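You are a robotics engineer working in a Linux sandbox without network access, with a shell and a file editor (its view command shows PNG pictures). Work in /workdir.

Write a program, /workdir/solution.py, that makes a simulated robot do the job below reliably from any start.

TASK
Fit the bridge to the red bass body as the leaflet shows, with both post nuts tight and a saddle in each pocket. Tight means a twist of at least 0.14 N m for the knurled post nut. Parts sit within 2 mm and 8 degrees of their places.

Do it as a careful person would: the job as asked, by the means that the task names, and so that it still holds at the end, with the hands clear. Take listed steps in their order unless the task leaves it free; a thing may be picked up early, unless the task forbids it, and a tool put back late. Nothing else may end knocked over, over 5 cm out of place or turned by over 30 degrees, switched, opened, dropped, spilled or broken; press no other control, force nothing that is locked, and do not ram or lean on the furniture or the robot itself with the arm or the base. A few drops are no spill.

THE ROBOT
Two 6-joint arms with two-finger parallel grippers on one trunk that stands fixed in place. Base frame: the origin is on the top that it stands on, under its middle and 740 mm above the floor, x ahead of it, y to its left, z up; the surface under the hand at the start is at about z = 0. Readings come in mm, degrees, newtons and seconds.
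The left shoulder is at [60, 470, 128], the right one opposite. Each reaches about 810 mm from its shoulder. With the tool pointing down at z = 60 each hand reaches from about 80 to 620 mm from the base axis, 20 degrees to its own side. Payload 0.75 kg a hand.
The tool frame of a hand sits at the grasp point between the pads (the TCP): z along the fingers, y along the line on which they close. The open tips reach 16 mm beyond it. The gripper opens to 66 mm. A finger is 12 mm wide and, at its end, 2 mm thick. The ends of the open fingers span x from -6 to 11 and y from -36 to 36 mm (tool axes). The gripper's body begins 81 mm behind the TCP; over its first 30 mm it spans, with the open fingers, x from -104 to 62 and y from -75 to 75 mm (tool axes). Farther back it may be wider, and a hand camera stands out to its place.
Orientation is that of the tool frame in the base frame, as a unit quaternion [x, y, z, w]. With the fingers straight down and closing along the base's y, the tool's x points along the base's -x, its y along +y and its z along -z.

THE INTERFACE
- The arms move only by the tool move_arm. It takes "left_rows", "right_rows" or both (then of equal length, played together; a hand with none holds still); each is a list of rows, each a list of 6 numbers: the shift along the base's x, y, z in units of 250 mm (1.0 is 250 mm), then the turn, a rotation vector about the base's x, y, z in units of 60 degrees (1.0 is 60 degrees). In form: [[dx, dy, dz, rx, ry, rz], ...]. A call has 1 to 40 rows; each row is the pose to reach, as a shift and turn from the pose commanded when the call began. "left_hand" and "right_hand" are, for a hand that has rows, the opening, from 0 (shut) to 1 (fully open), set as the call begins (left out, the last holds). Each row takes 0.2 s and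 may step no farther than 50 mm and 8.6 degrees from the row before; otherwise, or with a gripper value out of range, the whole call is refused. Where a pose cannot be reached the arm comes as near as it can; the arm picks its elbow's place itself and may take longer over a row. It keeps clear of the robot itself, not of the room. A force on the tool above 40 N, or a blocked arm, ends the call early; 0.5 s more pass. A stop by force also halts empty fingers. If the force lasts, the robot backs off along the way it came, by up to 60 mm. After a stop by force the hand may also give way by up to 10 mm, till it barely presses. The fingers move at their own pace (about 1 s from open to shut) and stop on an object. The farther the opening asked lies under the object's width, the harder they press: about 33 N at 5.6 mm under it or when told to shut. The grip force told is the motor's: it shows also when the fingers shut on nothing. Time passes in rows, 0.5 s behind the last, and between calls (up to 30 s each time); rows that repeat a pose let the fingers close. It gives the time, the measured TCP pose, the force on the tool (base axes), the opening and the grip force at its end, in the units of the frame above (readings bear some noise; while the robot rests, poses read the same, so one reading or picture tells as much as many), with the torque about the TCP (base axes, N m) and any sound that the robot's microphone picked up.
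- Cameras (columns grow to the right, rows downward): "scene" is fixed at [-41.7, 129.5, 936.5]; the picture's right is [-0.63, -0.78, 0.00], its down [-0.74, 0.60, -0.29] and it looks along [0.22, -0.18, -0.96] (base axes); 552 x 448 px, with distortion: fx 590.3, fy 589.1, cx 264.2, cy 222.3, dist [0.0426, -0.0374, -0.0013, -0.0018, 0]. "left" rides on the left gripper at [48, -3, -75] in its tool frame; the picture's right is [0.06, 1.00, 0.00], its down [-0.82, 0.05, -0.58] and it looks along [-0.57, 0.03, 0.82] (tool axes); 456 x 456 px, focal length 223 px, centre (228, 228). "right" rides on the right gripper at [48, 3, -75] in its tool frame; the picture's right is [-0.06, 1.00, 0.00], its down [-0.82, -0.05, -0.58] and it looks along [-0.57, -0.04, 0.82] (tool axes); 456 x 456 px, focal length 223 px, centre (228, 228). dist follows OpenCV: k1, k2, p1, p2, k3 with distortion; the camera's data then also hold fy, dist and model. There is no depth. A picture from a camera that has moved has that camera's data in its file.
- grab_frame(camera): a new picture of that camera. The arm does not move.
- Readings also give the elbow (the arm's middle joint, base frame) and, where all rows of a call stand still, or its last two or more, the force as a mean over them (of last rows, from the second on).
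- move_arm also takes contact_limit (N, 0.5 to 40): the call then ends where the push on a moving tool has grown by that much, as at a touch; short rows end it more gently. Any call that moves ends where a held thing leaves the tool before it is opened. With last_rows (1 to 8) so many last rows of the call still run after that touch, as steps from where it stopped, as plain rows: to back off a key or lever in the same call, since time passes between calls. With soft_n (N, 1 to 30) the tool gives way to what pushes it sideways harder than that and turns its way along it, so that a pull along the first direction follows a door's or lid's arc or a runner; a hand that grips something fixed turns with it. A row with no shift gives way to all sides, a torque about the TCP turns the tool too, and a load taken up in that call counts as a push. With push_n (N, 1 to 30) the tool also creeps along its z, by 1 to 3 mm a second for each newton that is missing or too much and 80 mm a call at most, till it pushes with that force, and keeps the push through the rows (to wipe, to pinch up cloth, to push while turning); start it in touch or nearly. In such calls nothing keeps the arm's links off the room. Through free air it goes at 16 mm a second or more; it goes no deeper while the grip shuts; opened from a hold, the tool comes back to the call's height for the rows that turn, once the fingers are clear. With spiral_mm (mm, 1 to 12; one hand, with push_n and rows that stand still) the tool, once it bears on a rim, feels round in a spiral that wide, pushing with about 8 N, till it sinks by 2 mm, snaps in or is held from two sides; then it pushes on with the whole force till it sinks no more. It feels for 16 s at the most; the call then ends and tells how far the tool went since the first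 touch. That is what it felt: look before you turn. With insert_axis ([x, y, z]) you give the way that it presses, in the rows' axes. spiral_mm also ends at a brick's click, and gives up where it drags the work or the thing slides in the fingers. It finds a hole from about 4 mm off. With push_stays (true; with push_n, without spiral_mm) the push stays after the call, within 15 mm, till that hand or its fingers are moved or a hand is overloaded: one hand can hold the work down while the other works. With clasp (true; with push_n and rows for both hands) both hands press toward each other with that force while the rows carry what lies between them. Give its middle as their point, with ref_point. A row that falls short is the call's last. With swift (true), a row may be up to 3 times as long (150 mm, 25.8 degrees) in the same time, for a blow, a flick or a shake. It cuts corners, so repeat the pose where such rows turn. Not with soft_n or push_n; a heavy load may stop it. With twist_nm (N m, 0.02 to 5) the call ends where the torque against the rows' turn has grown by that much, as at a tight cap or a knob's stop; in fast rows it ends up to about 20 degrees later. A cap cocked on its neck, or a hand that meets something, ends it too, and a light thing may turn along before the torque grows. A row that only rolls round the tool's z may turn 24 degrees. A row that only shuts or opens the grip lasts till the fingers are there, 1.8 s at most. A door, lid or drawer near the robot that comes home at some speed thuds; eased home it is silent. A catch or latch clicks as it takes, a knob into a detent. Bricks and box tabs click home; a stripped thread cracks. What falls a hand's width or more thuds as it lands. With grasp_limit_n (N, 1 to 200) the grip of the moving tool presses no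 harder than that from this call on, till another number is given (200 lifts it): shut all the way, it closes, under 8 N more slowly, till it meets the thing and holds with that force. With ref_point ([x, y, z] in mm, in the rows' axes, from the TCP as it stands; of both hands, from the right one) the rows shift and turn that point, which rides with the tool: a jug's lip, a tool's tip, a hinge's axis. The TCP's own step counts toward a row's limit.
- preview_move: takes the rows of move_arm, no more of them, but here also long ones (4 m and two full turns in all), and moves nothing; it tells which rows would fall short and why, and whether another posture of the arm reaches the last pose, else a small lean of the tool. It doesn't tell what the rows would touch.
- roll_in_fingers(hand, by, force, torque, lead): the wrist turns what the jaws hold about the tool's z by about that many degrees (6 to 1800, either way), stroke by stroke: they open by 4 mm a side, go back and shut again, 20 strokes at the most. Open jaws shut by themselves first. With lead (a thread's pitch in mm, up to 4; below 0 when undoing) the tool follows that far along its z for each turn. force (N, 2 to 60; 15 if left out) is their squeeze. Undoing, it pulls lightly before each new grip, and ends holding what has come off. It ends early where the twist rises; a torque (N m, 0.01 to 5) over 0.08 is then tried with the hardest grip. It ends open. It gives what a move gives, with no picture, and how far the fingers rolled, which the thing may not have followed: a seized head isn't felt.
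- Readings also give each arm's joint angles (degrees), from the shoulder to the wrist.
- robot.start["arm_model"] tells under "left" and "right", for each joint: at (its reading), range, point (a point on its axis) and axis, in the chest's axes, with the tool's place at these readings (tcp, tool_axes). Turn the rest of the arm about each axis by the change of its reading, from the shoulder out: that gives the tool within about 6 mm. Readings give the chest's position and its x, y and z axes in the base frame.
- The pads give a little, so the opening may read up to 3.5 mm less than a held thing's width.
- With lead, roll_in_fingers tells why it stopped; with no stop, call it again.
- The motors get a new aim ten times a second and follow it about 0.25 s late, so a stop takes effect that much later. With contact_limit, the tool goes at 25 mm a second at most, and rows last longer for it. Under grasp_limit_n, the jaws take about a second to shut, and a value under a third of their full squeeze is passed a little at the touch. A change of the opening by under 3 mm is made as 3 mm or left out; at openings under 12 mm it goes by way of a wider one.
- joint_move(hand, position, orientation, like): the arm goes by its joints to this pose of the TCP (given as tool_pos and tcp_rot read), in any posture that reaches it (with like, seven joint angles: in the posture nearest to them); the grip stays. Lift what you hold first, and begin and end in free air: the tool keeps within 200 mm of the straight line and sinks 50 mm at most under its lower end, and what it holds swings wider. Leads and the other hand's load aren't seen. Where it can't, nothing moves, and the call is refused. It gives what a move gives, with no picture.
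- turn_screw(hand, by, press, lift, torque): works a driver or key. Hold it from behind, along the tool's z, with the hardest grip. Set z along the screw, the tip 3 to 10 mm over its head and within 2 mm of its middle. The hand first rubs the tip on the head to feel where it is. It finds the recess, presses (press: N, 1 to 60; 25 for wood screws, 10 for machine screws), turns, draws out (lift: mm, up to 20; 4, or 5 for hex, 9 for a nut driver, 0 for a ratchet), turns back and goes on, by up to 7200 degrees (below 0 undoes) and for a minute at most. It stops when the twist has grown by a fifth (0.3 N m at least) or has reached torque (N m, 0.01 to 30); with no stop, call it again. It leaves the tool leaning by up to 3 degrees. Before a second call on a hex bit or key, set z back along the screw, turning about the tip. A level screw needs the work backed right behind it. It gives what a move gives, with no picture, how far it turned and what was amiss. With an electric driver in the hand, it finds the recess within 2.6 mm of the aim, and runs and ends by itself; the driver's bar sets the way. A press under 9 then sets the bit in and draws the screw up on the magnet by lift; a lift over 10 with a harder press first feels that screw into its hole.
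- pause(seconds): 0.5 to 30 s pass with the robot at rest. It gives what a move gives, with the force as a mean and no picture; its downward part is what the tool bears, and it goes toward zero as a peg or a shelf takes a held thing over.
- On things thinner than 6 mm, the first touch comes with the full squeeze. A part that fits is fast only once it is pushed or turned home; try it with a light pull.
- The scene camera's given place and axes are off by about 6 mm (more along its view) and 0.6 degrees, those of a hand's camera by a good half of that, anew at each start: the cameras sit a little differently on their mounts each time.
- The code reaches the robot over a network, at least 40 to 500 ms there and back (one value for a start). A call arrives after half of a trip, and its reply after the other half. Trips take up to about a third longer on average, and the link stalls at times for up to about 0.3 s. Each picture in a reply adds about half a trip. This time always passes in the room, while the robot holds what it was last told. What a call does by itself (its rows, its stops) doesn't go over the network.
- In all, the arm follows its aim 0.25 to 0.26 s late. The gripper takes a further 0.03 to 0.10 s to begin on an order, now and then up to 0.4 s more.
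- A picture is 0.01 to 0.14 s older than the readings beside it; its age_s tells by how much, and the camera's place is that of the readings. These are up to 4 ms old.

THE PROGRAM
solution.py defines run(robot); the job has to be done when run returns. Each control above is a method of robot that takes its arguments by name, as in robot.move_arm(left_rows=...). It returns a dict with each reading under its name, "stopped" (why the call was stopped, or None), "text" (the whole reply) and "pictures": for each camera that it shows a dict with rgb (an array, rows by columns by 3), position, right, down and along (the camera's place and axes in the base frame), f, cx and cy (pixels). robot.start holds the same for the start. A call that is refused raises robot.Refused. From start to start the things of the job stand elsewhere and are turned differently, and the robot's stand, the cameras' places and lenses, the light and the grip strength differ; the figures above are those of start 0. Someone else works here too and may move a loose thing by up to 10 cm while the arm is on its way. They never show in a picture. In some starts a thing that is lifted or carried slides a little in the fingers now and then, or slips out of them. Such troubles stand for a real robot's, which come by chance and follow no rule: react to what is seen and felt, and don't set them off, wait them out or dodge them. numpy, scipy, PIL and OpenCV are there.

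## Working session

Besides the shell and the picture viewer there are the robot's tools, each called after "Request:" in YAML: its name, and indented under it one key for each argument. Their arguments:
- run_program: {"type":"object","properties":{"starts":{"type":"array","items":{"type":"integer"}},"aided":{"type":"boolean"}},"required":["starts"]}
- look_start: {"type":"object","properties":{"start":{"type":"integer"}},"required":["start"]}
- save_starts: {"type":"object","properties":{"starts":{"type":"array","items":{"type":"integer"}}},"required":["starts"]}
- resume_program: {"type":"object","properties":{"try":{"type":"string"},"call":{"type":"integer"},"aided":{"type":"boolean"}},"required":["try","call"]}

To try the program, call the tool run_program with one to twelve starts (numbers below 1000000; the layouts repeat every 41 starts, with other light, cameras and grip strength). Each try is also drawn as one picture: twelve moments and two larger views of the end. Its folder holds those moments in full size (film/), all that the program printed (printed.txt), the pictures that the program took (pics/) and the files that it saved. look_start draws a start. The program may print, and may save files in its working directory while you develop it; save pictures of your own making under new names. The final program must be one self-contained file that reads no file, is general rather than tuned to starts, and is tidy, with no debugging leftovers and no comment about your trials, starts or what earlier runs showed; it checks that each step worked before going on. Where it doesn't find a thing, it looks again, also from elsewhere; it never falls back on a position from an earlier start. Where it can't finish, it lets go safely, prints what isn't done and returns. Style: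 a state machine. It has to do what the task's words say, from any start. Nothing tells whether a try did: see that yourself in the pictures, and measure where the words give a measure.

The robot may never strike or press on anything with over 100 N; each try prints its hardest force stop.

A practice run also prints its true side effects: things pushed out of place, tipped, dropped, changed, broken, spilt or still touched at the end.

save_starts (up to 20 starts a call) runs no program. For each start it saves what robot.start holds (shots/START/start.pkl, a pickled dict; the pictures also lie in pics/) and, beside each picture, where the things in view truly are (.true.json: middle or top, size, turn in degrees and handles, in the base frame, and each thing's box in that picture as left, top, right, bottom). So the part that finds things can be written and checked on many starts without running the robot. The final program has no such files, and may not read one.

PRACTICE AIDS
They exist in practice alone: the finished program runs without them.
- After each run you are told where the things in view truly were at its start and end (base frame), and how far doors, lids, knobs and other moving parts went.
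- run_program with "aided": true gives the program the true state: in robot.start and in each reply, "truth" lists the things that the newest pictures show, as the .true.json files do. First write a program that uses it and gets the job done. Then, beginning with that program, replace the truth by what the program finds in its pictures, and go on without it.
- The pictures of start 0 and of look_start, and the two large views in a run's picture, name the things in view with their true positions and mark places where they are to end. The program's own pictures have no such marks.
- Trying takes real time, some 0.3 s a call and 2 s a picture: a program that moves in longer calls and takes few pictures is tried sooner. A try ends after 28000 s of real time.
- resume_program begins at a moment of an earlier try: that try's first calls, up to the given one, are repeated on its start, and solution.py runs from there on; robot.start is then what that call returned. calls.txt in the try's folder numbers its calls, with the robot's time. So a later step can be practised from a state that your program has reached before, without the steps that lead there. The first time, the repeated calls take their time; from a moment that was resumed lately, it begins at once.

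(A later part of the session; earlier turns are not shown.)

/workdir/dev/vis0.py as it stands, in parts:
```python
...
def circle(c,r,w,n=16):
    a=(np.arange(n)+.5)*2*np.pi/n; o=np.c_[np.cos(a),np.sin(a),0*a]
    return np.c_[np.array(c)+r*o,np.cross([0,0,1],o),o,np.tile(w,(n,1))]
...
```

```bash
cd /workdir; cat dev/vis0.py; cat dev/mont.py; cat dev/a10.py
```

```text
import numpy as np, cv2, pickle
from scipy.spatial.transform import Rotation as Rot
from scipy import ndimage
np.set_printoptions(precision=2,suppress=True,linewidth=200)
def pose(R=None,p=(0,0,0)):
    T=np.eye(4); T[:3,3]=p
    if R is not None: T[:3,:3]=R
    return T
def inv(T): return pose(T[:3,:3].T,-T[:3,:3].T@T[:3,3])
def rot(v): return cv2.Rodrigues(np.radians(np.array(v,float)))[0]
def rotvec(R): return Rot.from_matrix(R[:3,:3]).as_rotvec(degrees=True)
def moved(T,d): return pose(rot(d[3:])@T[:3,:3],T[:3,3]+d[:3])
def diff(A,B): return np.r_[A[:3,3]-B[:3,3],rotvec(A[:3,:3]@B[:3,:3].T)]
def app(T,P): return np.asarray(P)@T[:3,:3].T+T[:3,3]
class View:
    def __init__(s,pic,T=None):
        s.rgb=pic['rgb']; s.f=pic['f']; s.c=np.array([pic['cx'],pic['cy']])-0.5
        u,_,v=np.linalg.svd(np.array([pic['right'],pic['down'],pic['along']]).T)
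        s.T=pose(u@v,pic['position']) if T is None else T
        s.img=cv2.GaussianBlur(s.rgb.astype(np.float32),(0,0),0.7)
        s.hidden=np.zeros(s.rgb.shape[:2],bool)
    def project(s,P):
        Q=app(inv(s.T),P)
        return Q[...,:2]/np.maximum(Q[...,2:],1e-3)*s.f+s.c
    def ray(s,uv):
        uv=np.asarray(uv,float)
        return np.concatenate([(uv-s.c)/s.f,np.ones(uv.shape[:-1]+(1,))],-1)@s.T[:3,:3].T
    def on_level(s,uv,z):
        d=s.ray(uv); return s.T[:3,3]+d*((z-s.T[2,3])/np.minimum(d[...,2:],-1e-3))
    def sample(s,uv,img=None):
        img=s.img if img is None else img
        uv=uv.astype(np.float32)
        return cv2.remap(img,uv[...,0],uv[...,1],cv2.INTER_CUBIC,borderMode=cv2.BORDER_REPLICATE)
    def seen(s,uv,m=3):
        h,w=s.hidden.shape; k=np.round(uv).astype(int)
        ok=(k[...,0]>=m)&(k[...,0]<w-m)&(k[...,1]>=m)&(k[...,1]<h-m)
        return ok&~s.hidden[np.clip(k[...,1],0,h-1),np.clip(k[...,0],0,w-1)]
GREY=np.array([.3,.55,.15])
def circle(c,r,w,n=16):
    a=(np.arange(n)+.5)*2*np.pi/n; o=np.c_[np.cos(a),np.sin(a),0*a]
    return np.c_[np.array(c)+r*o,np.cross([0,0,1],o),o,np.tile(w,(n,1))]
def measure(view,X,E,reach):
    P=app(X,E[:,:3]); uv=view.project(P)
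    t=view.project(P+.2*E[:,3:6]@X[:3,:3].T)-uv; o=view.project(P+.2*E[:,6:9]@X[:3,:3].T)-uv
    n=np.c_[t[:,1],-t[:,0]]; n/=np.linalg.norm(n,axis=1)[:,None]+1e-9; n*=np.where((n*o).sum(1)<0,-1,1)[:,None]
    s=np.arange(-reach-1,reach+1.01,.5)
    prof=view.sample(uv[:,None]+s[None,:,None]*n[:,None])
    g=prof[:,:-2]-prof[:,2:]
    w=E[:,9:12]; g=np.where(np.abs(w).sum(1)[:,None]>0,np.einsum('nkc,nc->nk',g,w),np.linalg.norm(g,axis=2)/1.7)
    s=s[1:-1]
    pk=(g[:,1:-1]>=g[:,:-2])&(g[:,1:-1]>g[:,2:])
    k=np.argmax(np.where(pk,g[:,1:-1],0)*np.exp(-.5*(s[1:-1]/reach)**2),1)+1; i=np.arange(len(k))
    a,b,c=g[i,k-1],g[i,k],g[i,k+1]
    d=s[k]+.25*(a-c)/np.minimum(a-2*b+c,-1e-6)
    st=np.where(pk[i,k-1]&view.seen(uv)&view.seen(uv+d[:,None]*n),b,0)
    return uv,n,np.where(st>0,d,0),st
def fit(view,edges,X0,sig,reaches=(5,3,2,1.5,1.5),start=None,weak=3.):
    X=X0 if start is None else start; W=np.diag(1/np.array(sig,float)**2)
    for reach in reaches:
        E=edges(inv(X)@view.T) if callable(edges) else edges
        uv,n,d,st=measure(view,X,E,reach); goal=uv+d[:,None]*n
        w0=np.clip((st-weak)/(3*weak),0,1)
        for it in range(3):
            P=app(X,E[:,:3]); Q=app(inv(view.T),P); u=view.project(P)
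            g=np.c_[n,-(n*Q[:,:2]).sum(1)/Q[:,2]]*(view.f/Q[:,2:])@view.T[:3,:3].T
            J=np.c_[g,np.radians(np.cross(P-X[:3,3],g))]; r=((goal-u)*n).sum(1)
            sc=max(.35,reach*.35/(1+it))
            w=w0/(1+(r/sc)**2)**2/.5**2
            H=J.T@(J*w[:,None])+W
            X=moved(X,np.linalg.solve(H,J.T@(w*r)-W@diff(X,X0)))
    good=(w0>.2)&(np.abs(r)<.8)
    return X,dict(cov=np.linalg.inv(H),good=good,seen=view.seen(uv),uv=u,goal=goal,r=r,E=E,w=w,n=n)
ROW=(np.arange(4)-1.5)*19
FER=np.array([[x,41.3,42.3] for x in ROW]); DOT=np.array([[x,y,49.5] for y in(-75.9,-160.9) for x in ROW])
def marks(view):
    g=view.img@GREY.astype(np.float32); out=[[],[]]
    m=view.img.min(2); lg=np.log(view.img[...,1]+12)
    best=[np.zeros_like(g),np.zeros_like(g)]
    def ring(im,r,op):
        k=np.zeros((2*int(r+1)+1,)*2,np.uint8); c=int(r+1)
        for a in np.arange(12)*np.pi/6: k[int(round(c+r*np.sin(a))),int(round(c+r*np.cos(a)))]=1
        return op(im,k)
    for r in (3,4.2,6,8.5,12,17):
        c=cv2.GaussianBlur(lg,(0,0),r/5)
        best[0]=np.maximum(best[0],(c-np.log(ring(view.img.max(2),r,cv2.dilate)+12)))
        best[1]=np.maximum(best[1],ring(lg,r*.55,cv2.erode)-cv2.GaussianBlur(lg,(0,0),r/10))
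    for k,th in enumerate((.35,.2)):
        n,l,st,ce=cv2.connectedComponentsWithStats((best[k]>th).astype(np.uint8))
        out[k]=ce[1:]
    return out
def body_edges(C=None):
    return np.vstack([circle(c,2.0,-GREY,12) for c in FER]+[circle(c,4.0,GREY,16) for c in DOT])
def find_body(view,X0,sig):
    dots,fers=marks(view); L=np.vstack([DOT,FER]); D=np.vstack([dots,fers]); kind=np.r_[[0]*len(dots),[1]*len(fers)]; lk=np.r_[[0]*8,[1]*4]
    W=np.diag(1/np.array(sig,float)**2); best=(-9,None)
    for i in range(12):
        G=view.on_level(D,L[i,2]); off=G-app(X0,L[i])
        for j in np.where((kind==lk[i])&(np.linalg.norm(off,axis=1)<3*sig[0]))[0]:
            X=moved(X0,np.r_[off[j],0,0,0])
            for tol in(12,8,4,2.5):
                P=app(X,L); u=view.project(P); d=np.linalg.norm(u[:,None]-D[None],axis=2)+1e3*(lk[:,None]!=kind[None])
                k=d.argmin(1); ok=d.min(1)<tol
                if ok.sum()<3: break
                Q=app(inv(view.T),P[ok]); J=[];r=[]
                for n in np.eye(2):
                    g=np.c_[np.tile(n,(len(Q),1)),-Q[:,:2]@n/Q[:,2]]*(view.f/Q[:,2:])@view.T[:3,:3].T
                    J.append(np.c_[g,np.radians(np.cross(P[ok]-X[:3,3],g))]); r.append((D[k[ok]]-u[ok])@n)
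                J=np.vstack(J);r=np.concatenate(r)
                X=moved(X,np.linalg.solve(J.T@J+W,J.T@r-W@diff(X,X0)))
            else:
                e=diff(X,X0); sc=ok.sum()-.1*e@W@e
                if sc>best[0]: best=(sc,X)
    if best[1] is None: return None,None
    X,info=fit(view,body_edges(),X0,sig,(3,2,1.5,1.5),start=best[1]); info['n_marks']=best[0]
    return X,info
def draw(view,infos,sc=3,crop=None):
    im=cv2.resize(view.rgb[...,::-1],None,fx=sc,fy=sc,interpolation=cv2.INTER_CUBIC)
    for info in infos:
        for u,g,s in zip(info['uv'],info['good'],info['seen']):
            if s: cv2.circle(im,tuple(np.round(((u+.5)*sc-.5)*16).astype(int)),14,(255,255,0) if g else (255,0,255),-1,cv2.LINE_AA,4)
    return im if crop is None else im[crop[1]*sc:crop[3]*sc,crop[0]*sc:crop[2]*sc]
def frames(d):
    st,log=pickle.load(open(d+'/log.pkl','rb')); last=st; out=[]; lt=None
    for name,tag,kw,o in log:
        if 'left_tool_pos' in o: last=o
        if name=='move_arm': lt=tag
        if name=='grab_frame': out.append((kw['camera'],o['pictures'][kw['camera']],last,lt,tag))
    return st,out
def line(a,b,out,w,step=2.,ends=.5):
    a=np.array(a,float);b=np.array(b,float); L=np.linalg.norm(b-a); n=max(1,int(round((L-2*ends)/step))); t=(b-a)/L
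    s=ends+(np.arange(n)+.5)/n*(L-2*ends)
    return np.c_[a+s[:,None]*t,np.tile(np.r_[t,out,w],(n,1))]
def nominal_mount(st,h):
    v=View(st['pictures'][h]); M=inv(pose(Rot.from_quat(st[h+'_tcp_rot']).as_matrix(),st[h+'_tool_pos']))@v.T
    return M
def bundle(items,model,g0,gsig,rounds=4,verbose=True):
    """items: dict(view,X,sig,key,args); pose corrections shared by key; model(g,item,C)->edges"""
    g=np.array(g0,float); keys=sorted({it['key'] for it in items},key=str); x=np.zeros((len(keys),6))
    sig=np.array([[it['sig'] for it in items if it['key']==k][0] for k in keys],float)
    for reach in rounds if not isinstance(rounds,int) else (5,3,2,1.5,1.5,1.5):
        obs=[]
        for it in items:
            X=moved(it['X'],x[keys.index(it['key'])]); it['C']=inv(X)@it['view'].T; E=model(g,it); uv,n,d,st=measure(it['view'],X,E,reach); obs.append((uv+d[:,None]*n,n,np.clip((st-3)/9,0,1)))
            it['Xf']=X; it['info']=dict(uv=uv,good=(st>5)&(np.abs(d)<.6),seen=it['view'].seen(uv))
        def res(z):
            g=z[:len(g0)]; x=z[len(g0):].reshape(-1,6)
            return np.concatenate([((go-it['view'].project(app(moved(it['X'],x[keys.index(it['key'])]),model(g,it)[:,:3])))*n).sum(1) for it,(go,n,w) in zip(items,obs)])
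        z=np.r_[g,x.ravel()]; z0=np.r_[g0,0*x.ravel()]; W=np.diag(1/np.r_[gsig,sig.ravel()]**2); w0=np.concatenate([o[2] for o in obs])
        r=res(z); J=np.array([(res(z+1e-4*e)-r)/1e-4 for e in np.eye(len(z))]).T; z1=z.copy()
        for k in range(4):
            rr=r+J@(z-z1); w=w0/(1+(rr/max(.35,reach*.35/(1+k)))**2)**2/.25; H=J.T@(J*w[:,None])+W
            z=z-np.linalg.solve(H,J.T@(w*rr)+W@(z-z0))
        g=z[:len(g0)]; x=z[len(g0):].reshape(-1,6)
    if verbose: print('g',g,'\nsd',np.sqrt(np.diag(np.linalg.inv(H)))[:len(g)],'rms',np.sqrt((w*rr**2).sum()/w.sum()).round(3),'in',(np.abs(rr)<.6).mean().round(2))
    return g,dict(zip(keys,x))
def seg(a,b,out,w,n,lo=.08,hi=.92):
    a=np.array(a,float);b=np.array(b,float); s=np.linspace(lo,hi,n)
    return np.c_[a+s[:,None]*(b-a),np.tile(np.r_[(b-a)/np.linalg.norm(b-a),out,w],(n,1))]
import sys,cv2,numpy as np,glob,os
# mont.py out cols scale files...
def mont(out,cols,sc,files,crop=None,rot=False):
    ims=[]
    for f in files:
        i=cv2.imread(f) if isinstance(f,str) else f
        if crop: i=i[crop[1]:crop[3],crop[0]:crop[2]]
        if rot: i=i[::-1,::-1]
        i=cv2.resize(i,None,fx=sc,fy=sc,interpolation=cv2.INTER_CUBIC)
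        if isinstance(f,str): cv2.putText(i,os.path.basename(f)[:-4],(3,14),0,0.5,(255,255,0),1)
        ims.append(i)
    H=max(i.shape[0] for i in ims);W=max(i.shape[1] for i in ims)
    ims=[cv2.copyMakeBorder(i,0,H-i.shape[0],0,W-i.shape[1],0) for i in ims]
    while len(ims)%cols: ims.append(ims[0]*0)
    cv2.imwrite(out,np.vstack([np.hstack(ims[r:r+cols]) for r in range(0,len(ims),cols)]))
if __name__=='__main__':
    a=sys.argv[1:]; crop=None; rot=False
    if a[0].startswith('c='): crop=list(map(int,a.pop(0)[2:].split(',')))
    if a[0]=='rot': rot=True; a.pop(0)
    mont(a[0],int(a[1]),float(a[2]),a[3:],crop,rot)
for f in('base0','kin','vis0','plot'): exec(open(f'/workdir/dev/{f}.py').read())
from scipy.optimize import least_squares
def levers(k,q):
    R=np.eye(3); t=np.zeros(3); A=[];P=[]
    for a,p,d in zip(k.ax,k.pt,np.radians(q-k.q0)):
        A.append(R@a);P.append(R@p+t); Q=Rot.from_rotvec(a*d).as_matrix(); t=t+R@(p-Q@p); R=R@Q
    tcp=R@k.p0+t; L=lambda c,j:np.cross(c-P[j],[0,0,-1e-3])@A[j]
    return np.array([[L(P[2],1),L(P[4],1),L(tcp,1)],[0,L(P[4],2),L(tcp,2)],[0,0,L(tcp,3)],[0,0,L(tcp,4)]])
def sag(k,q,x):
    L=levers(k,q); return np.array([0,L[0]@x[:3],L[1,1:]@x[3:5],L[2,2]*x[5],L[3,2]*x[6],0])
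for s in (0,2,4,23):
  for h in('right','left'):
    st,log=pickle.load(open(f'runs/007_start{s}/log.pkl','rb')); k=Kin(st,h); rec=[]; prev=k.q0
    for name,tag,kw,o in log:
        if name=='move_arm' and tag[1]==h:
            Tt=pose(Rot.from_quat(o[h+'_tcp_rot']).as_matrix(),o[h+'_tool_pos']); q=k.ik(Tt[:3,3],Tt[:3,:3],qof(o,h))
            if np.abs(tag[2]-prev).max()>1: rec.append((tag[2],q,np.clip((tag[2]-prev)/2,-1,1)))
            prev=tag[2]
    def res(x):
        p0,R0=k.fk(k.q0); pa,Ra=k.fk(k.q0-sag(k,k.q0,x)+x[13:19]); r=[]
        for qc,q,sg in rec:
            p,R=k.fk(qc); qa=k.ik(p-p0+pa,R@R0.T@Ra,q)
            r.append(qa+sag(k,q,x)-x[7:13]*sg-q)
        return np.r_[np.concatenate(r),x[13:19]*.3,x[:7]*.01]
    r=least_squares(res,np.zeros(19),method='lm',diff_step=1e-3,max_nfev=100); print(s,h,r.x[:7],'fr',r.x[7:13],'init',r.x[13:],'sd',r.fun[:-13].reshape(-1,6).std(0))
```

```bash
cd /workdir; cat dev/g2.py dev/g3.py; cat shots/0/pics/000_scene.true.json; ls runs/005_start4/pics | head -80; cat runs/005_start4/calls.txt | head -20
```

```text
for f in('base0','kin','vis0','mont'): exec(open(f'/workdir/dev/{f}.py').read().split("if __name__")[0])
data=pickle.load(open('tmp/cal.pkl','rb'))
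cam={0:[3.53,-.4,-5.5,-.15,.05,.12],2:[-3.35,-2.2,4,0,-.19,.1],4:[-.2,2.85,-1.5,-.04,-.33,-.06],23:[2.55,-1.23,-3.2,-.08,.15,.07]}
items=[]
for s in cam:
    d=data[(s,'right')]; Ms=[inv(f['tool'])@f['T'] for f in d]; M=moved(Ms[0],np.mean([diff(m,Ms[0]) for m in Ms],0)); print(M[:3].T.round(4).tolist())
    st,fr=frames(f'runs/007_start{s}')
    for h,pic,o,tag,t in fr:
        if t and t[1]>.25: items.append(dict(view=View(pic,moved(M,np.array(cam[s]))),X=np.eye(4),sig=[.1,.1,.7,.03,.03,.03],key=s,w=66*t[1],o=o))
def model(g,it):
    E=[]; D=-np.array([.5,.4,.1])
    for sg in(1,-1):
        h=it['w']/2; P=lambda x,dy,z:np.array([x,sg*(h+dy),z])
        A=P(g[0],g[1],g[2]);B=P(g[3],g[1],g[4]);C=P(g[5],g[6],-30);A2=P(g[7],g[8],g[2]);Dd=P(g[9],g[10],-20)
        E+=[seg(A,B,[0,-sg,0],D,8,.15,.85),seg(B,C,[0,-sg,0],D,24),seg(A2,Dd,[1,0,0],D,24)]
    return np.vstack(E)
g0=[8.3,0,15,-1,14,-9,0,8.3,2,10,18]
g,x=bundle(items,model,g0,[3]*4+[3,10,3,3,3,10,10],rounds=(12,8,5,3,2,1.5,1.5)); print(x)
mont('tmp/a.png',2,1,[draw(it['view'],[it['info']],2,(0,160,456,400)) for it in items[::6]+items[4::6]])
for f in('base0','kin','vis0','mont'): exec(open(f'/workdir/dev/{f}.py').read().split("if __name__")[0])
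st,fr=frames('runs/005_start4')
L=[View(pic) for h,pic,o,tag,t in fr if h=='left']
# hole / pocket corner picks give a first pose
def rect(view,X,z,w,h,s):
    gx,gy=np.meshgrid(np.arange(-w*s,w*s)/s,np.arange(-h*s,h*s)/s)
    im=view.sample(view.project(app(X,np.dstack([gx,-gy,0*gx+z]))),view.rgb[...,::-1].copy())
    return (255*(im/255.)**.7).astype(np.uint8)
def model(g,it):
    E=[]; r=g[0]; Wb=np.array([.6,0,.4])
    for sg in(1,-1):
        E.append(seg([-52,14*sg,10],[52,14*sg,10],[0,sg,0],Wb,40,0,1)); E.append(seg([63*sg,-4,10],[63*sg,4,10],[sg,0,0],Wb,4))
        E.append(circle([g[1]*sg,0,10],g[2],-GREY,14))
        for s2 in(1,-1):
            c=circle([sg*(63-r),s2*(14-r),10],r,Wb,20); E.append(c[(c[:,6]*sg>0)&(c[:,7]*s2>0)])
    for i in range(4):
        c=np.array([(i-1.5)*g[3],-(i-1.5)*g[4],10])
        for sg in(1,-1):
            E.append(seg(c+[-g[5],sg*g[6],0],c+[g[5],sg*g[6],0],[0,sg,0],-GREY,6,.15,.85)); E.append(seg(c+[sg*g[5],-g[6],0],c+[sg*g[5],g[6],0],[sg,0,0],-GREY,6,.15,.85))
    return np.vstack(E)
g0=[9,50,3.3,19,2,7.4,6.4]
X0=pose(rot([0,0,-1]),[360,64,0]); items=[]
for i in range(4):
    v=L[i]; best=None
    v.hidden=cv2.dilate((v.img.max(2)<32).astype(np.uint8),np.ones((7,7)))>0; v.hidden[:178]=False
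    for dx in np.arange(-12,13,4):
      for dy in np.arange(-12,13,4):
        X,info=fit(v,model(g0,None),X0,[15,15,8,3,3,4],(8,5,3,2,1.5),start=moved(X0,[dx,dy,0,0,0,0]))
        if best is None or info['good'].sum()>best[0]: best=(info['good'].sum(),X)
    print(best[0],diff(best[1],X0)); items.append(dict(view=v,X=best[1],sig=[5,5,5,3,3,3],key=i))
g,x=bundle(items,model,g0,[3]*7,rounds=(3,2,1.5,1.5,1.5))
for it in items: print(diff(it['Xf'],X0))
mont('tmp/a.png',1,1,[rect(it['view'],it['Xf'],10,70,18,12) for it in items])
pickle.dump([it['Xf'] for it in items],open('tmp/barX.pkl','wb'))
{"time_s": 0.0, "things": [{"name": "bridge bar", "centre": [339.0, 71.0, 5.0], "size": [28.0, 126.0, 10.0], "yaw": -96.0, "tilt": 0, "foot_top_z": [0.0, 10.0], "box": [119, 159, 169, 226]}, {"name": "brass saddle", "centre": [142.0, 81.0, 8.0], "size": [12.0, 14.0, 15.0], "yaw": -114.0, "tilt": 0, "foot_top_z": [0.0, 15.0], "box": [206, 282, 216, 293]}, {"name": "brass saddle", "centre": [181.0, 101.0, 8.0], "size": [12.0, 14.0, 15.0], "yaw": 51.0, "tilt": 0, "foot_top_z": [0.0, 15.0], "box": [181, 272, 191, 282]}, {"name": "brass saddle", "centre": [113.0, 44.0, 8.0], "size": [12.0, 14.0, 15.0], "yaw": -169.0, "tilt": 0, "foot_top_z": [0.0, 15.0], "box": [235, 281, 247, 293]}, {"name": "brass saddle", "centre": [344.0, 23.0, 8.0], "size": [12.0, 14.0, 15.0], "yaw": -37.0, "tilt": 0, "foot_top_z": [0.0, 15.0], "box": [160, 168, 169, 178]}, {"name": "knurled post nut", "centre": [368.0, 154.0, 5.0], "size": [18.0, 18.0, 9.0], "yaw": -127.0, "tilt": 0, "foot_top_z": [0.0, 9.0], "box": [85, 203, 98, 216]}, {"name": "knurled post nut", "centre": [253.0, 157.0, 5.0], "size": [18.0, 18.0, 9.0], "yaw": 169.0, "tilt": 0, "foot_top_z": [0.0, 9.0], "box": [125, 257, 137, 270]}, {"name": "red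 bass body", "centre": [283.0, -224.0, 32.0], "size": [439.0, 307.0, 65.0], "yaw": -90.0, "tilt": 0, "foot_top_z": [0.0, 65.0], "box": [173, -1, 412, 232]}, {"name": "wound coil", "centre": [328.0, 260.0, 6.0], "size": [95.0, 19.0, 12.0], "yaw": -93.0, "tilt": 0, "foot_top_z": [0.0, 12.0], "box": [21, 247, 78, 288]}, {"name": "pole piece", "centre": [201.0, 209.0, 19.0], "size": [10.0, 10.0, 22.0], "yaw": 90.0, "tilt": 0, "foot_top_z": [8.0, 30.0], "box": [116, 304, 124, 312]}, {"name": "wound coil", "centre": [268.0, 260.0, 6.0], "size": [95.0, 19.0, 12.0], "yaw": -88.0, "tilt": 0, "foot_top_z": [0.0, 12.0], "box": [43, 274, 98, 320]}, {"name": "bridge leaflet", "centre": [542.0, -80.0, 133.0], "size": [420.0, 193.0, 265.0], "yaw": -90.0, "tilt": 0, "foot_top_z": [0.0, 265.0], "box": [-28, -15, 258, 154]}, {"name": "pole piece", "centre": [201.0, 243.0, 19.0], "size": [10.0, 10.0, 22.0], "yaw": 90.0, "tilt": 0, "foot_top_z": [8.0, 30.0], "box": [97, 319, 106, 326]}, {"name": "pole piece", "centre": [165.0, 209.0, 19.0], "size": [10.0, 10.0, 22.0], "yaw": 90.0, "tilt": 0, "foot_top_z": [8.0, 30.0], "box": [130, 323, 138, 330]}, {"name": "pole piece", "centre": [201.0, 277.0, 19.0], "size": [10.0, 10.0, 22.0], "yaw": 90.0, "tilt": 0, "foot_top_z": [8.0, 30.0], "box": [78, 333, 88, 341]}, {"name": "pole piece", "centre": [165.0, 243.0, 19.0], "size": [10.0, 10.0, 22.0], "yaw": 90.0, "tilt": 0, "foot_top_z": [8.0, 30.0], "box": [110, 337, 120, 345]}]}000_left.json
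000_left.png
000_right.json
000_right.png
000_scene.json
000_scene.png
003_right.json
003_right.png
008_right.json
008_right.png
011_right.json
011_right.png
015_right.json
015_right.png
018_right.json
018_right.png
022_right.json
022_right.png
025_right.json
025_right.png
029_right.json
029_right.png
032_right.json
032_right.png
036_right.json
036_right.png
040_left.json
040_left.png
043_left.json
043_left.png
047_left.json
047_left.png
050_left.json
050_left.png
054_left.json
054_left.png
057_left.json
057_left.png
061_left.json
061_left.png
064_left.json
064_left.png
1 1.9 s move_arm
2 3.1 s pause
3 3.3 s grab_frame
4 4.8 s move_arm
5 5.8 s move_arm
6 7.1 s pause
7 7.3 s grab_frame
8 9.1 s move_arm
9 10.3 s pause
10 10.5 s grab_frame
11 12.1 s move_arm
12 13.3 s pause
13 13.6 s grab_frame
14 15.2 s move_arm
15 16.4 s pause
16 16.6 s grab_frame
17 18.8 s move_arm
18 20.0 s pause
19 20.2 s grab_frame
20 21.7 s move_arm
```

View /workdir/start0/pics/000_scene.png

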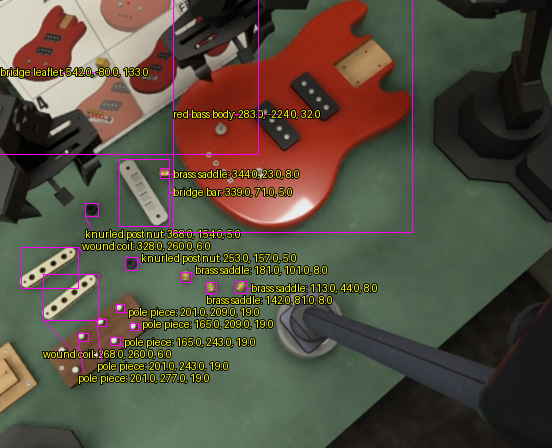

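```bash
cd /workdir; python3 dev/mont.py tmp/a.png 4 1 runs/005_start4/pics/0{40,43,47,50,54,57,61,64}_left.png; python3 dev/mont.py tmp/b.png 4 1 runs/005_start4/pics/0{03,08,11,15,18,22,25,29}_right.png
```

```text
(no output)
```

View /workdir/tmp/a.png

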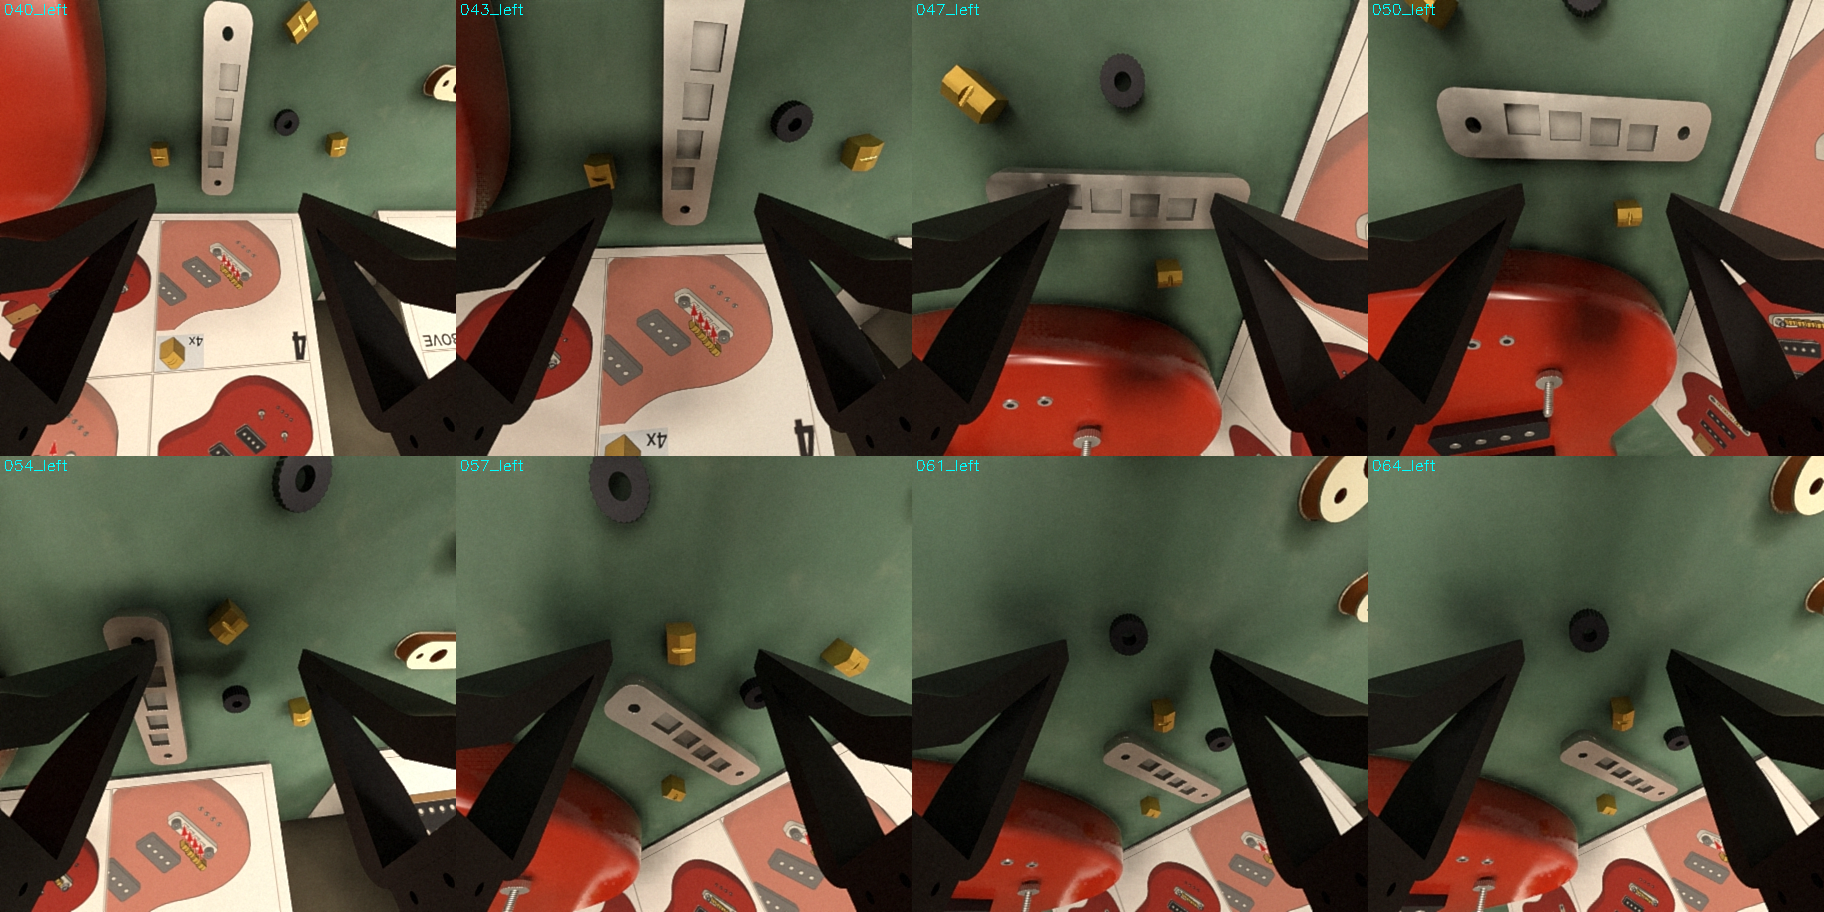

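View /workdir/tmp/b.png

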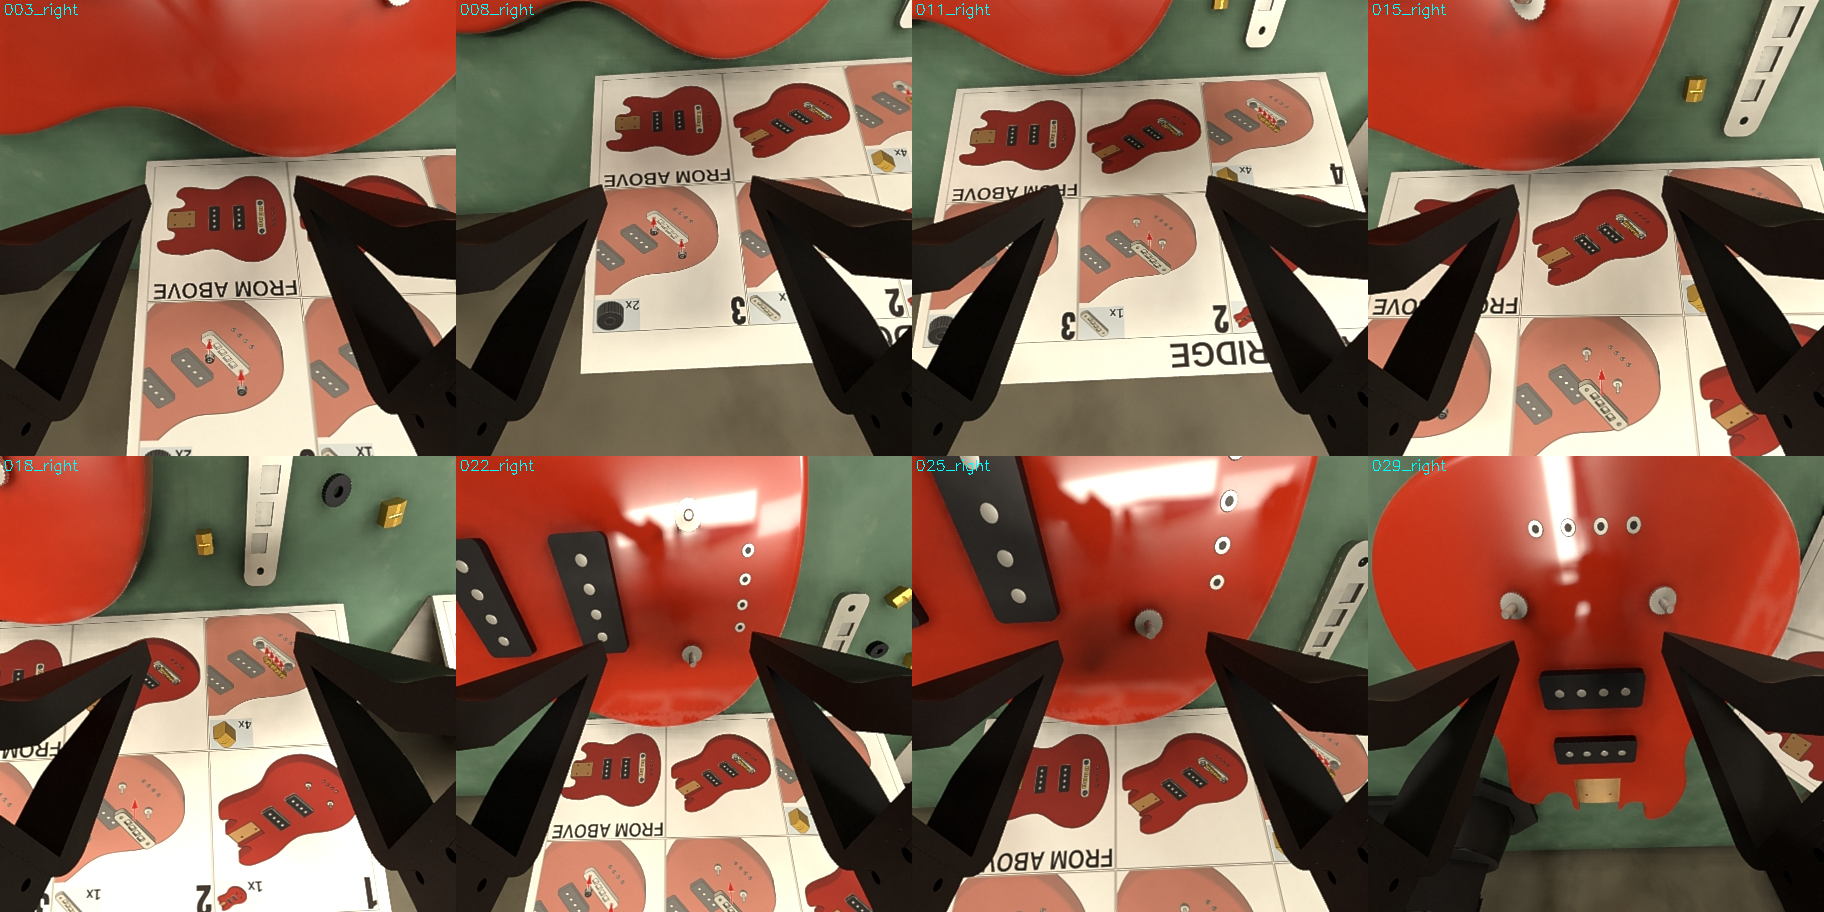

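```bash
cd /workdir; cat > tmp/q.py <<'E'
import pickle,json,numpy as np
st=pickle.load(open('shots/0/start.pkl','rb'))
for k,v in st.items():
    if k=='pictures':
        for c,p in v.items(): print(c,{a:(b if a!='rgb' else b.shape) for a,b in p.items()})
    elif k!='text': print(k,v)
print()
for s in range(40):
    T={}
    for c in('scene','left','right'):
        for t in json.load(open(f'shots/{s}/pics/000_{c}.true.json'))['things']: T[(t['name'],tuple(t['centre']))]=t
    st=pickle.load(open(f'shots/{s}/start.pkl','rb'))
    P=[t for t in T.values() if t['name'] in('bridge bar','brass saddle','knurled post nut')]
    b=[t['centre'][:2] for t in T.values() if t['name']=='red bass body']
    xy=np.array([t['centre'][:2] for t in P]); d=np.linalg.norm(xy[:,None]-xy[None],axis=2)+1e3*np.eye(len(xy))
    print(s,[int(x) for x in b[0]] if b else None,'dmin %d'%d.min(),' '.join('%s(%d,%d%s)'%(t['name'].split()[-1][0].upper(),*t['centre'][:2],',%d'%t['yaw'] if 'bar' in t['name'] else '') for t in sorted(P,key=lambda t:t['name'])))
E
python3 tmp/q.py
```

```text
stopped None
clock 0.0
left_tool_pos [312.7, 163.8, 224.1]
left_tcp_rot [0.002, 1.0, 0.006, -0.005]
left_wrist_force [0.9, 0.4, 0.8]
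left_wrist_torque [-0.01, 0.0, 0.03]
left_width 66.0
left_gripper_force 0.1
left_joint angles [50.5, 8.0, 0.0, 80.7, 0.0, 92.3, 50.2]
left_elbow [124.0, 391.9, 416.9]
right_tool_pos [332.2, -117.5, 224.1]
right_tcp_rot [-0.003, 1.0, -0.005, -0.005]
right_wrist_force [0.2, 0.1, 0.1]
right_wrist_torque [-0.02, -0.02, 0.03]
right_width 66.0
right_gripper_force 0.2
right_joint angles [52.3, 18.1, 0.0, 66.4, 0.1, 96.4, 52.0]
right_elbow [151.9, -351.8, 395.0]
chest position [0.1, -0.2, 128.1]
chest axes [[1.0, 0.0004, 0.0], [-0.0004, 1.0, 0.0], [0.0, 0.0, 1.0]]
scene {'position': array([-41.7, 129.5, 936.5]), 'right': array([-0.6299, -0.7767,  0.    ]), 'down': array([-0.7438,  0.6033, -0.2877]), 'along': array([ 0.2234, -0.1812, -0.9577]), 'f': 590.3, 'cx': 264.2, 'cy': 222.3, 'fy': 589.1, 'dist': array([ 0.0426, -0.0374, -0.0013, -0.0018,  0.    ]), 'model': 'radial', 'age_s': 0.015, 'rgb': (448, 552, 3)}
right {'position': array([ 284. , -112.9,  298.6]), 'right': array([ 0.0546,  0.9984, -0.0114]), 'down': array([ 0.8214, -0.0385,  0.569 ]), 'along': array([ 0.5676, -0.0404, -0.8222]), 'f': 222.8, 'cx': 228.0, 'cy': 228.0, 'age_s': 0.027, 'rgb': (456, 456, 3)}
left {'position': array([265.5, 159.7, 299.9]), 'right': array([-0.056 ,  0.9984,  0.0133]), 'down': array([0.8209, 0.0385, 0.5699]), 'along': array([ 0.5684,  0.0428, -0.8217]), 'f': 222.8, 'cx': 228.0, 'cy': 228.0, 'age_s': 0.045, 'rgb': (456, 456, 3)}
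arm_model {'left': {'at': [50.49, 7.98, 0.0, 80.66, 0.0, 92.3, 50.19], 'range': [[-175.0, 175.0], [-104.0, 70.0], [0.0, 0.0], [2.0, 178.0], [-175.0, 175.0], [-105.0, 126.0], [-175.0, 175.0]], 'point': [[60.0, 470.0, -48.0], [60.0, 470.0, 0.0], [60.0, 470.0, 0.0], [124.0, 392.4, 288.9], [251.2, 238.1, 293.6], [314.8, 161.0, 296.0], [313.7, 162.3, 191.3]], 'axis': [[0.0, 0.0, -1.0], [0.7715, 0.6362, 0.0], [0.0, 0.0, 0.0], [0.7715, 0.6362, 0.0], [-0.636, 0.7713, -0.0238], [0.7715, 0.6362, 0.0001], [0.0104, -0.0127, 0.9999]], 'slides': [False, False, False, False, False, False, False], 'tcp': [312.8, 163.5, 96.3], 'tool_axes': [[-0.9999, 0.0044, 0.0096], [0.0046, 0.9999, 0.0127], [-0.0096, 0.0127, -0.9999]]}, 'right': {'at': [52.25, 18.08, 0.0, 66.38, 0.11, 96.44, 51.97], 'range': [[-175.0, 175.0], [-104.0, 70.0], [0.0, 0.0], [2.0, 178.0], [-175.0, 175.0], [-105.0, 126.0], [-175.0, 175.0]], 'point': [[60.0, -470.0, -48.0], [60.0, -470.0, 0.0], [60.0, -470.0, 0.0], [151.7, -351.6, 266.7], [273.5, -194.2, 286.0], [334.4, -115.5, 295.7], [333.3, -116.7, 191.0]], 'axis': [[0.0, 0.0, 1.0], [-0.7907, 0.6122, 0.0], [0.0, 0.0, 0.0], [-0.7907, 0.6122, 0.0], [0.6093, 0.787, 0.0965], [-0.7908, 0.612, 0.0019], [-0.0111, -0.0113, -0.9999]], 'slides': [False, False, False, False, False, False, False], 'tcp': [332.3, -117.8, 96.0], 'tool_axes': [[-0.9999, -0.0044, 0.0104], [-0.0045, 0.9999, -0.0113], [-0.0103, -0.0113, -0.9999]]}}

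0 [283, -224] dmin 43 S(142,81) S(181,101) S(113,44) S(344,23) B(339,71,-96) N(368,154) N(253,157)
1 [333, -374] dmin 46 S(160,-127) S(317,-68) S(457,-12) S(147,-74) B(300,-111,-93) N(289,-1) N(344,14)
2 [283, -274] dmin 68 S(83,-50) S(316,-32) S(125,69) S(235,-13) B(285,52,-103) N(272,119) N(393,-25)
3 [383, -374] dmin 44 S(217,0) S(460,-111) S(472,-37) S(173,-174) B(367,-84,-112) N(103,-78) N(479,7)
4 [283, -224] dmin 48 S(386,16) S(303,107) S(121,156) S(373,160) B(360,64,-91) N(252,131) N(359,114)
5 [383, -274] dmin 51 S(424,49) S(517,152) S(168,-154) S(464,17) B(125,24,-75) N(337,12) N(247,73)
6 [333, -324] dmin 53 S(304,-74) S(402,71) S(114,-94) B(354,-20,-97) N(449,45) N(237,44)
7 None dmin 57 S(456,77) S(221,-23) S(205,32) S(557,143) B(412,3,-85) N(87,-6) N(303,-6)
8 None dmin 69 S(296,-28) S(329,88) S(100,-144) S(200,4) B(468,-19,-86) N(401,69) N(373,5)
9 [383, -124] dmin 44 S(408,171) S(305,135) S(435,227) S(369,150) B(73,153,-46) N(154,34) N(205,206)
10 [333, -424] dmin 45 S(365,-151) S(124,-194) S(319,-173) S(230,-84) B(488,-13,75) N(95,-136) N(408,-165)
11 [333, -424] dmin 39 S(262,-157) S(142,-80) S(305,-133) S(460,-119) B(416,-43,-65) N(340,-173) N(226,-142)
12 [383, -224] dmin 56 S(96,177) S(392,149) S(269,147) S(320,74) B(427,81,-108) N(156,-13) N(270,47)
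13 [333, -374] dmin 80 S(372,-16) S(452,-44) S(148,-96) S(43,-241) B(350,-99,-86) N(553,11) N(428,42)
14 [383, -224] dmin 37 S(227,128) S(109,129) S(277,97) S(347,38) B(579,189,97) N(457,70) N(384,44)
15 [283, -274] dmin 42 S(306,70) S(438,142) S(125,111) S(27,-195) B(363,24,-87) N(263,-3) N(253,38)
16 [383, -224] dmin 60 S(225,39) S(166,24) S(533,198) S(149,211) B(449,89,49) N(307,111) N(322,23)
17 [333, -424] dmin 54 S(150,-238) S(101,-130) S(353,-131) S(213,-56) B(547,-23,78) N(105,-269) N(423,-128)
18 [333, -424] dmin 45 S(55,-186) S(232,-178) S(436,-166) S(496,-26) B(288,-94,-62) N(457,46) N(421,18)
19 [383, -224] dmin 75 S(471,132) S(246,105) S(121,125) S(100,10) B(421,76,80) N(192,-60) N(321,80)
20 None dmin 41 S(348,-1) S(372,71) S(507,108) S(383,22) B(437,-60,-78) N(430,3) N(445,83)
21 None dmin 45 S(231,-12) S(269,-116) S(370,-44) S(286,-74) B(448,-112,-95) N(528,10) N(351,-88)
22 None dmin 46 S(151,-160) S(277,-128) S(441,38) S(405,-6) B(423,-104,-86) N(191,-136) N(107,-18)
23 [283, -224] dmin 64 S(24,95) S(371,88) S(74,43) S(357,151) B(271,72,-59) N(172,39) N(144,146)
24 None dmin 53 S(462,-21) S(514,-2) S(184,-44) S(167,-112) B(354,-111,-83) N(397,-39) N(453,32)
25 [383, -324] dmin 38 S(282,-61) S(115,-107) S(328,58) S(338,-77) B(425,-67,-92) N(291,47) N(356,3)
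26 None dmin 57 S(361,-177) S(359,-20) S(140,-186) S(238,-161) B(391,-111,-85) N(416,-25) N(518,-92)
27 None dmin 68 S(185,11) S(253,9) S(350,32) S(147,-162) B(462,-17,-82) N(482,93) N(357,-50)
28 [383, -124] dmin 57 S(229,206) S(435,198) S(457,278) S(272,127) B(343,199,-83) N(486,228)
29 None dmin 48 S(425,57) S(136,115) S(315,44) S(486,54) B(414,104,-91) N(258,80) N(542,181)
30 [383, -224] dmin 40 S(446,178) S(351,32) S(470,210) B(456,79,-79) N(143,12) N(412,23)
31 [333, -174] dmin 52 S(439,213) S(221,132) S(421,158) S(218,72) B(390,107,-90) N(387,204) N(432,68)
32 [383, -224] dmin 68 S(204,162) S(69,72) S(303,76) S(444,135) B(454,64,-96) N(367,144) N(192,95)
33 [333, -174] dmin 51 S(391,130) S(212,82) S(56,63) S(214,181) B(401,181,86) N(364,81) N(309,127)
34 [383, -374] dmin 96 S(519,-48) S(185,-235) S(113,-63) S(345,38) B(403,-39,-108) N(589,45) N(80,-155)
35 [333, -324] dmin 56 S(345,16) S(256,43) S(280,-49) S(211,5) B(400,-59,-96) N(146,-101) N(230,-76)
36 [383, -324] dmin 47 S(362,-16) S(197,-193) S(367,-63) S(364,41) B(479,7,180) N(304,-14) N(44,-120)
37 [283, -224] dmin 70 S(74,121) S(220,159) S(406,20) S(401,112) B(293,71,-70) N(136,88) N(408,215)
38 [383, -324] dmin 33 S(108,-9) S(151,-146) S(398,38) S(187,-159) B(311,-26,87) N(431,33) N(273,33)
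39 [383, -424] dmin 43 S(66,-252) S(207,-133) S(430,-174) S(426,-108) B(473,-32,-2) N(242,-107) N(144,-344)
```

```bash
cd /workdir; cat > tmp/q.py <<'E'
import pickle,json,numpy as np,cv2
ims=[]
names=set()
for s in range(40):
    T={}
    for c in('scene','left','right'):
        for t in json.load(open(f'shots/{s}/pics/000_{c}.true.json'))['things']: T[(t['name'],tuple(t['centre']))]=t
    im=np.full((300,210,3),(70,110,70),np.uint8)
    P=lambda x,y:(np.array([x+50,650-y])/4)
    for t in T.values():
        names.add((t['name'],tuple(t['size']),tuple(t['foot_top_z'])))
        a=np.radians(t['yaw']); R=np.array([[np.cos(a),-np.sin(a)],[np.sin(a),np.cos(a)]])
        c=np.array([[-1,-1],[1,-1],[1,1],[-1,1]])*np.array(t['size'][:2])/2@R.T+t['centre'][:2]
        col={'bridge bar':(220,220,220),'brass saddle':(0,220,255),'knurled post nut':(0,0,0),'red bass body':(0,0,200)}.get(t['name'],(255,255,255) if 'leaflet' in t['name'] else (200,120,60))
        cv2.fillPoly(im,[np.array([P(*p) for p in c]).round().astype(np.int32)],col)
    for sg in(1,-1): cv2.circle(im,tuple(P(60,470*sg).astype(int)),590//4,(0,200,0),1)
    cv2.circle(im,tuple(P(0,0).astype(int)),11,(90,90,90),-1)
    cv2.putText(im,str(s),(3,14),0,.5,(255,255,0),1); im[:,-1]=0; im[-1]=0
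    ims.append(im)
cv2.imwrite('tmp/a.png',np.vstack([np.hstack(ims[i:i+8]) for i in range(0,40,8)]))
for n in sorted(names): print(n)
E
python3 tmp/q.py
```

```text
('alnico bar', (70.0, 19.0, 6.0), (15.0, 21.0))
('brass base plate', (128.0, 55.0, 18.0), (17.0, 35.0))
('brass saddle', (12.0, 14.0, 15.0), (0.0, 15.0))
('bridge bar', (28.0, 126.0, 10.0), (0.0, 10.0))
('bridge leaflet', (420.0, 193.0, 265.0), (0.0, 265.0))
('knurled post nut', (18.0, 18.0, 9.0), (0.0, 9.0))
('pickup leaflet', (420.0, 193.0, 265.0), (0.0, 265.0))
('pole piece', (10.0, 10.0, 22.0), (8.0, 30.0))
('red bass body', (439.0, 307.0, 65.0), (0.0, 65.0))
('wound coil', (95.0, 19.0, 12.0), (0.0, 12.0))
```

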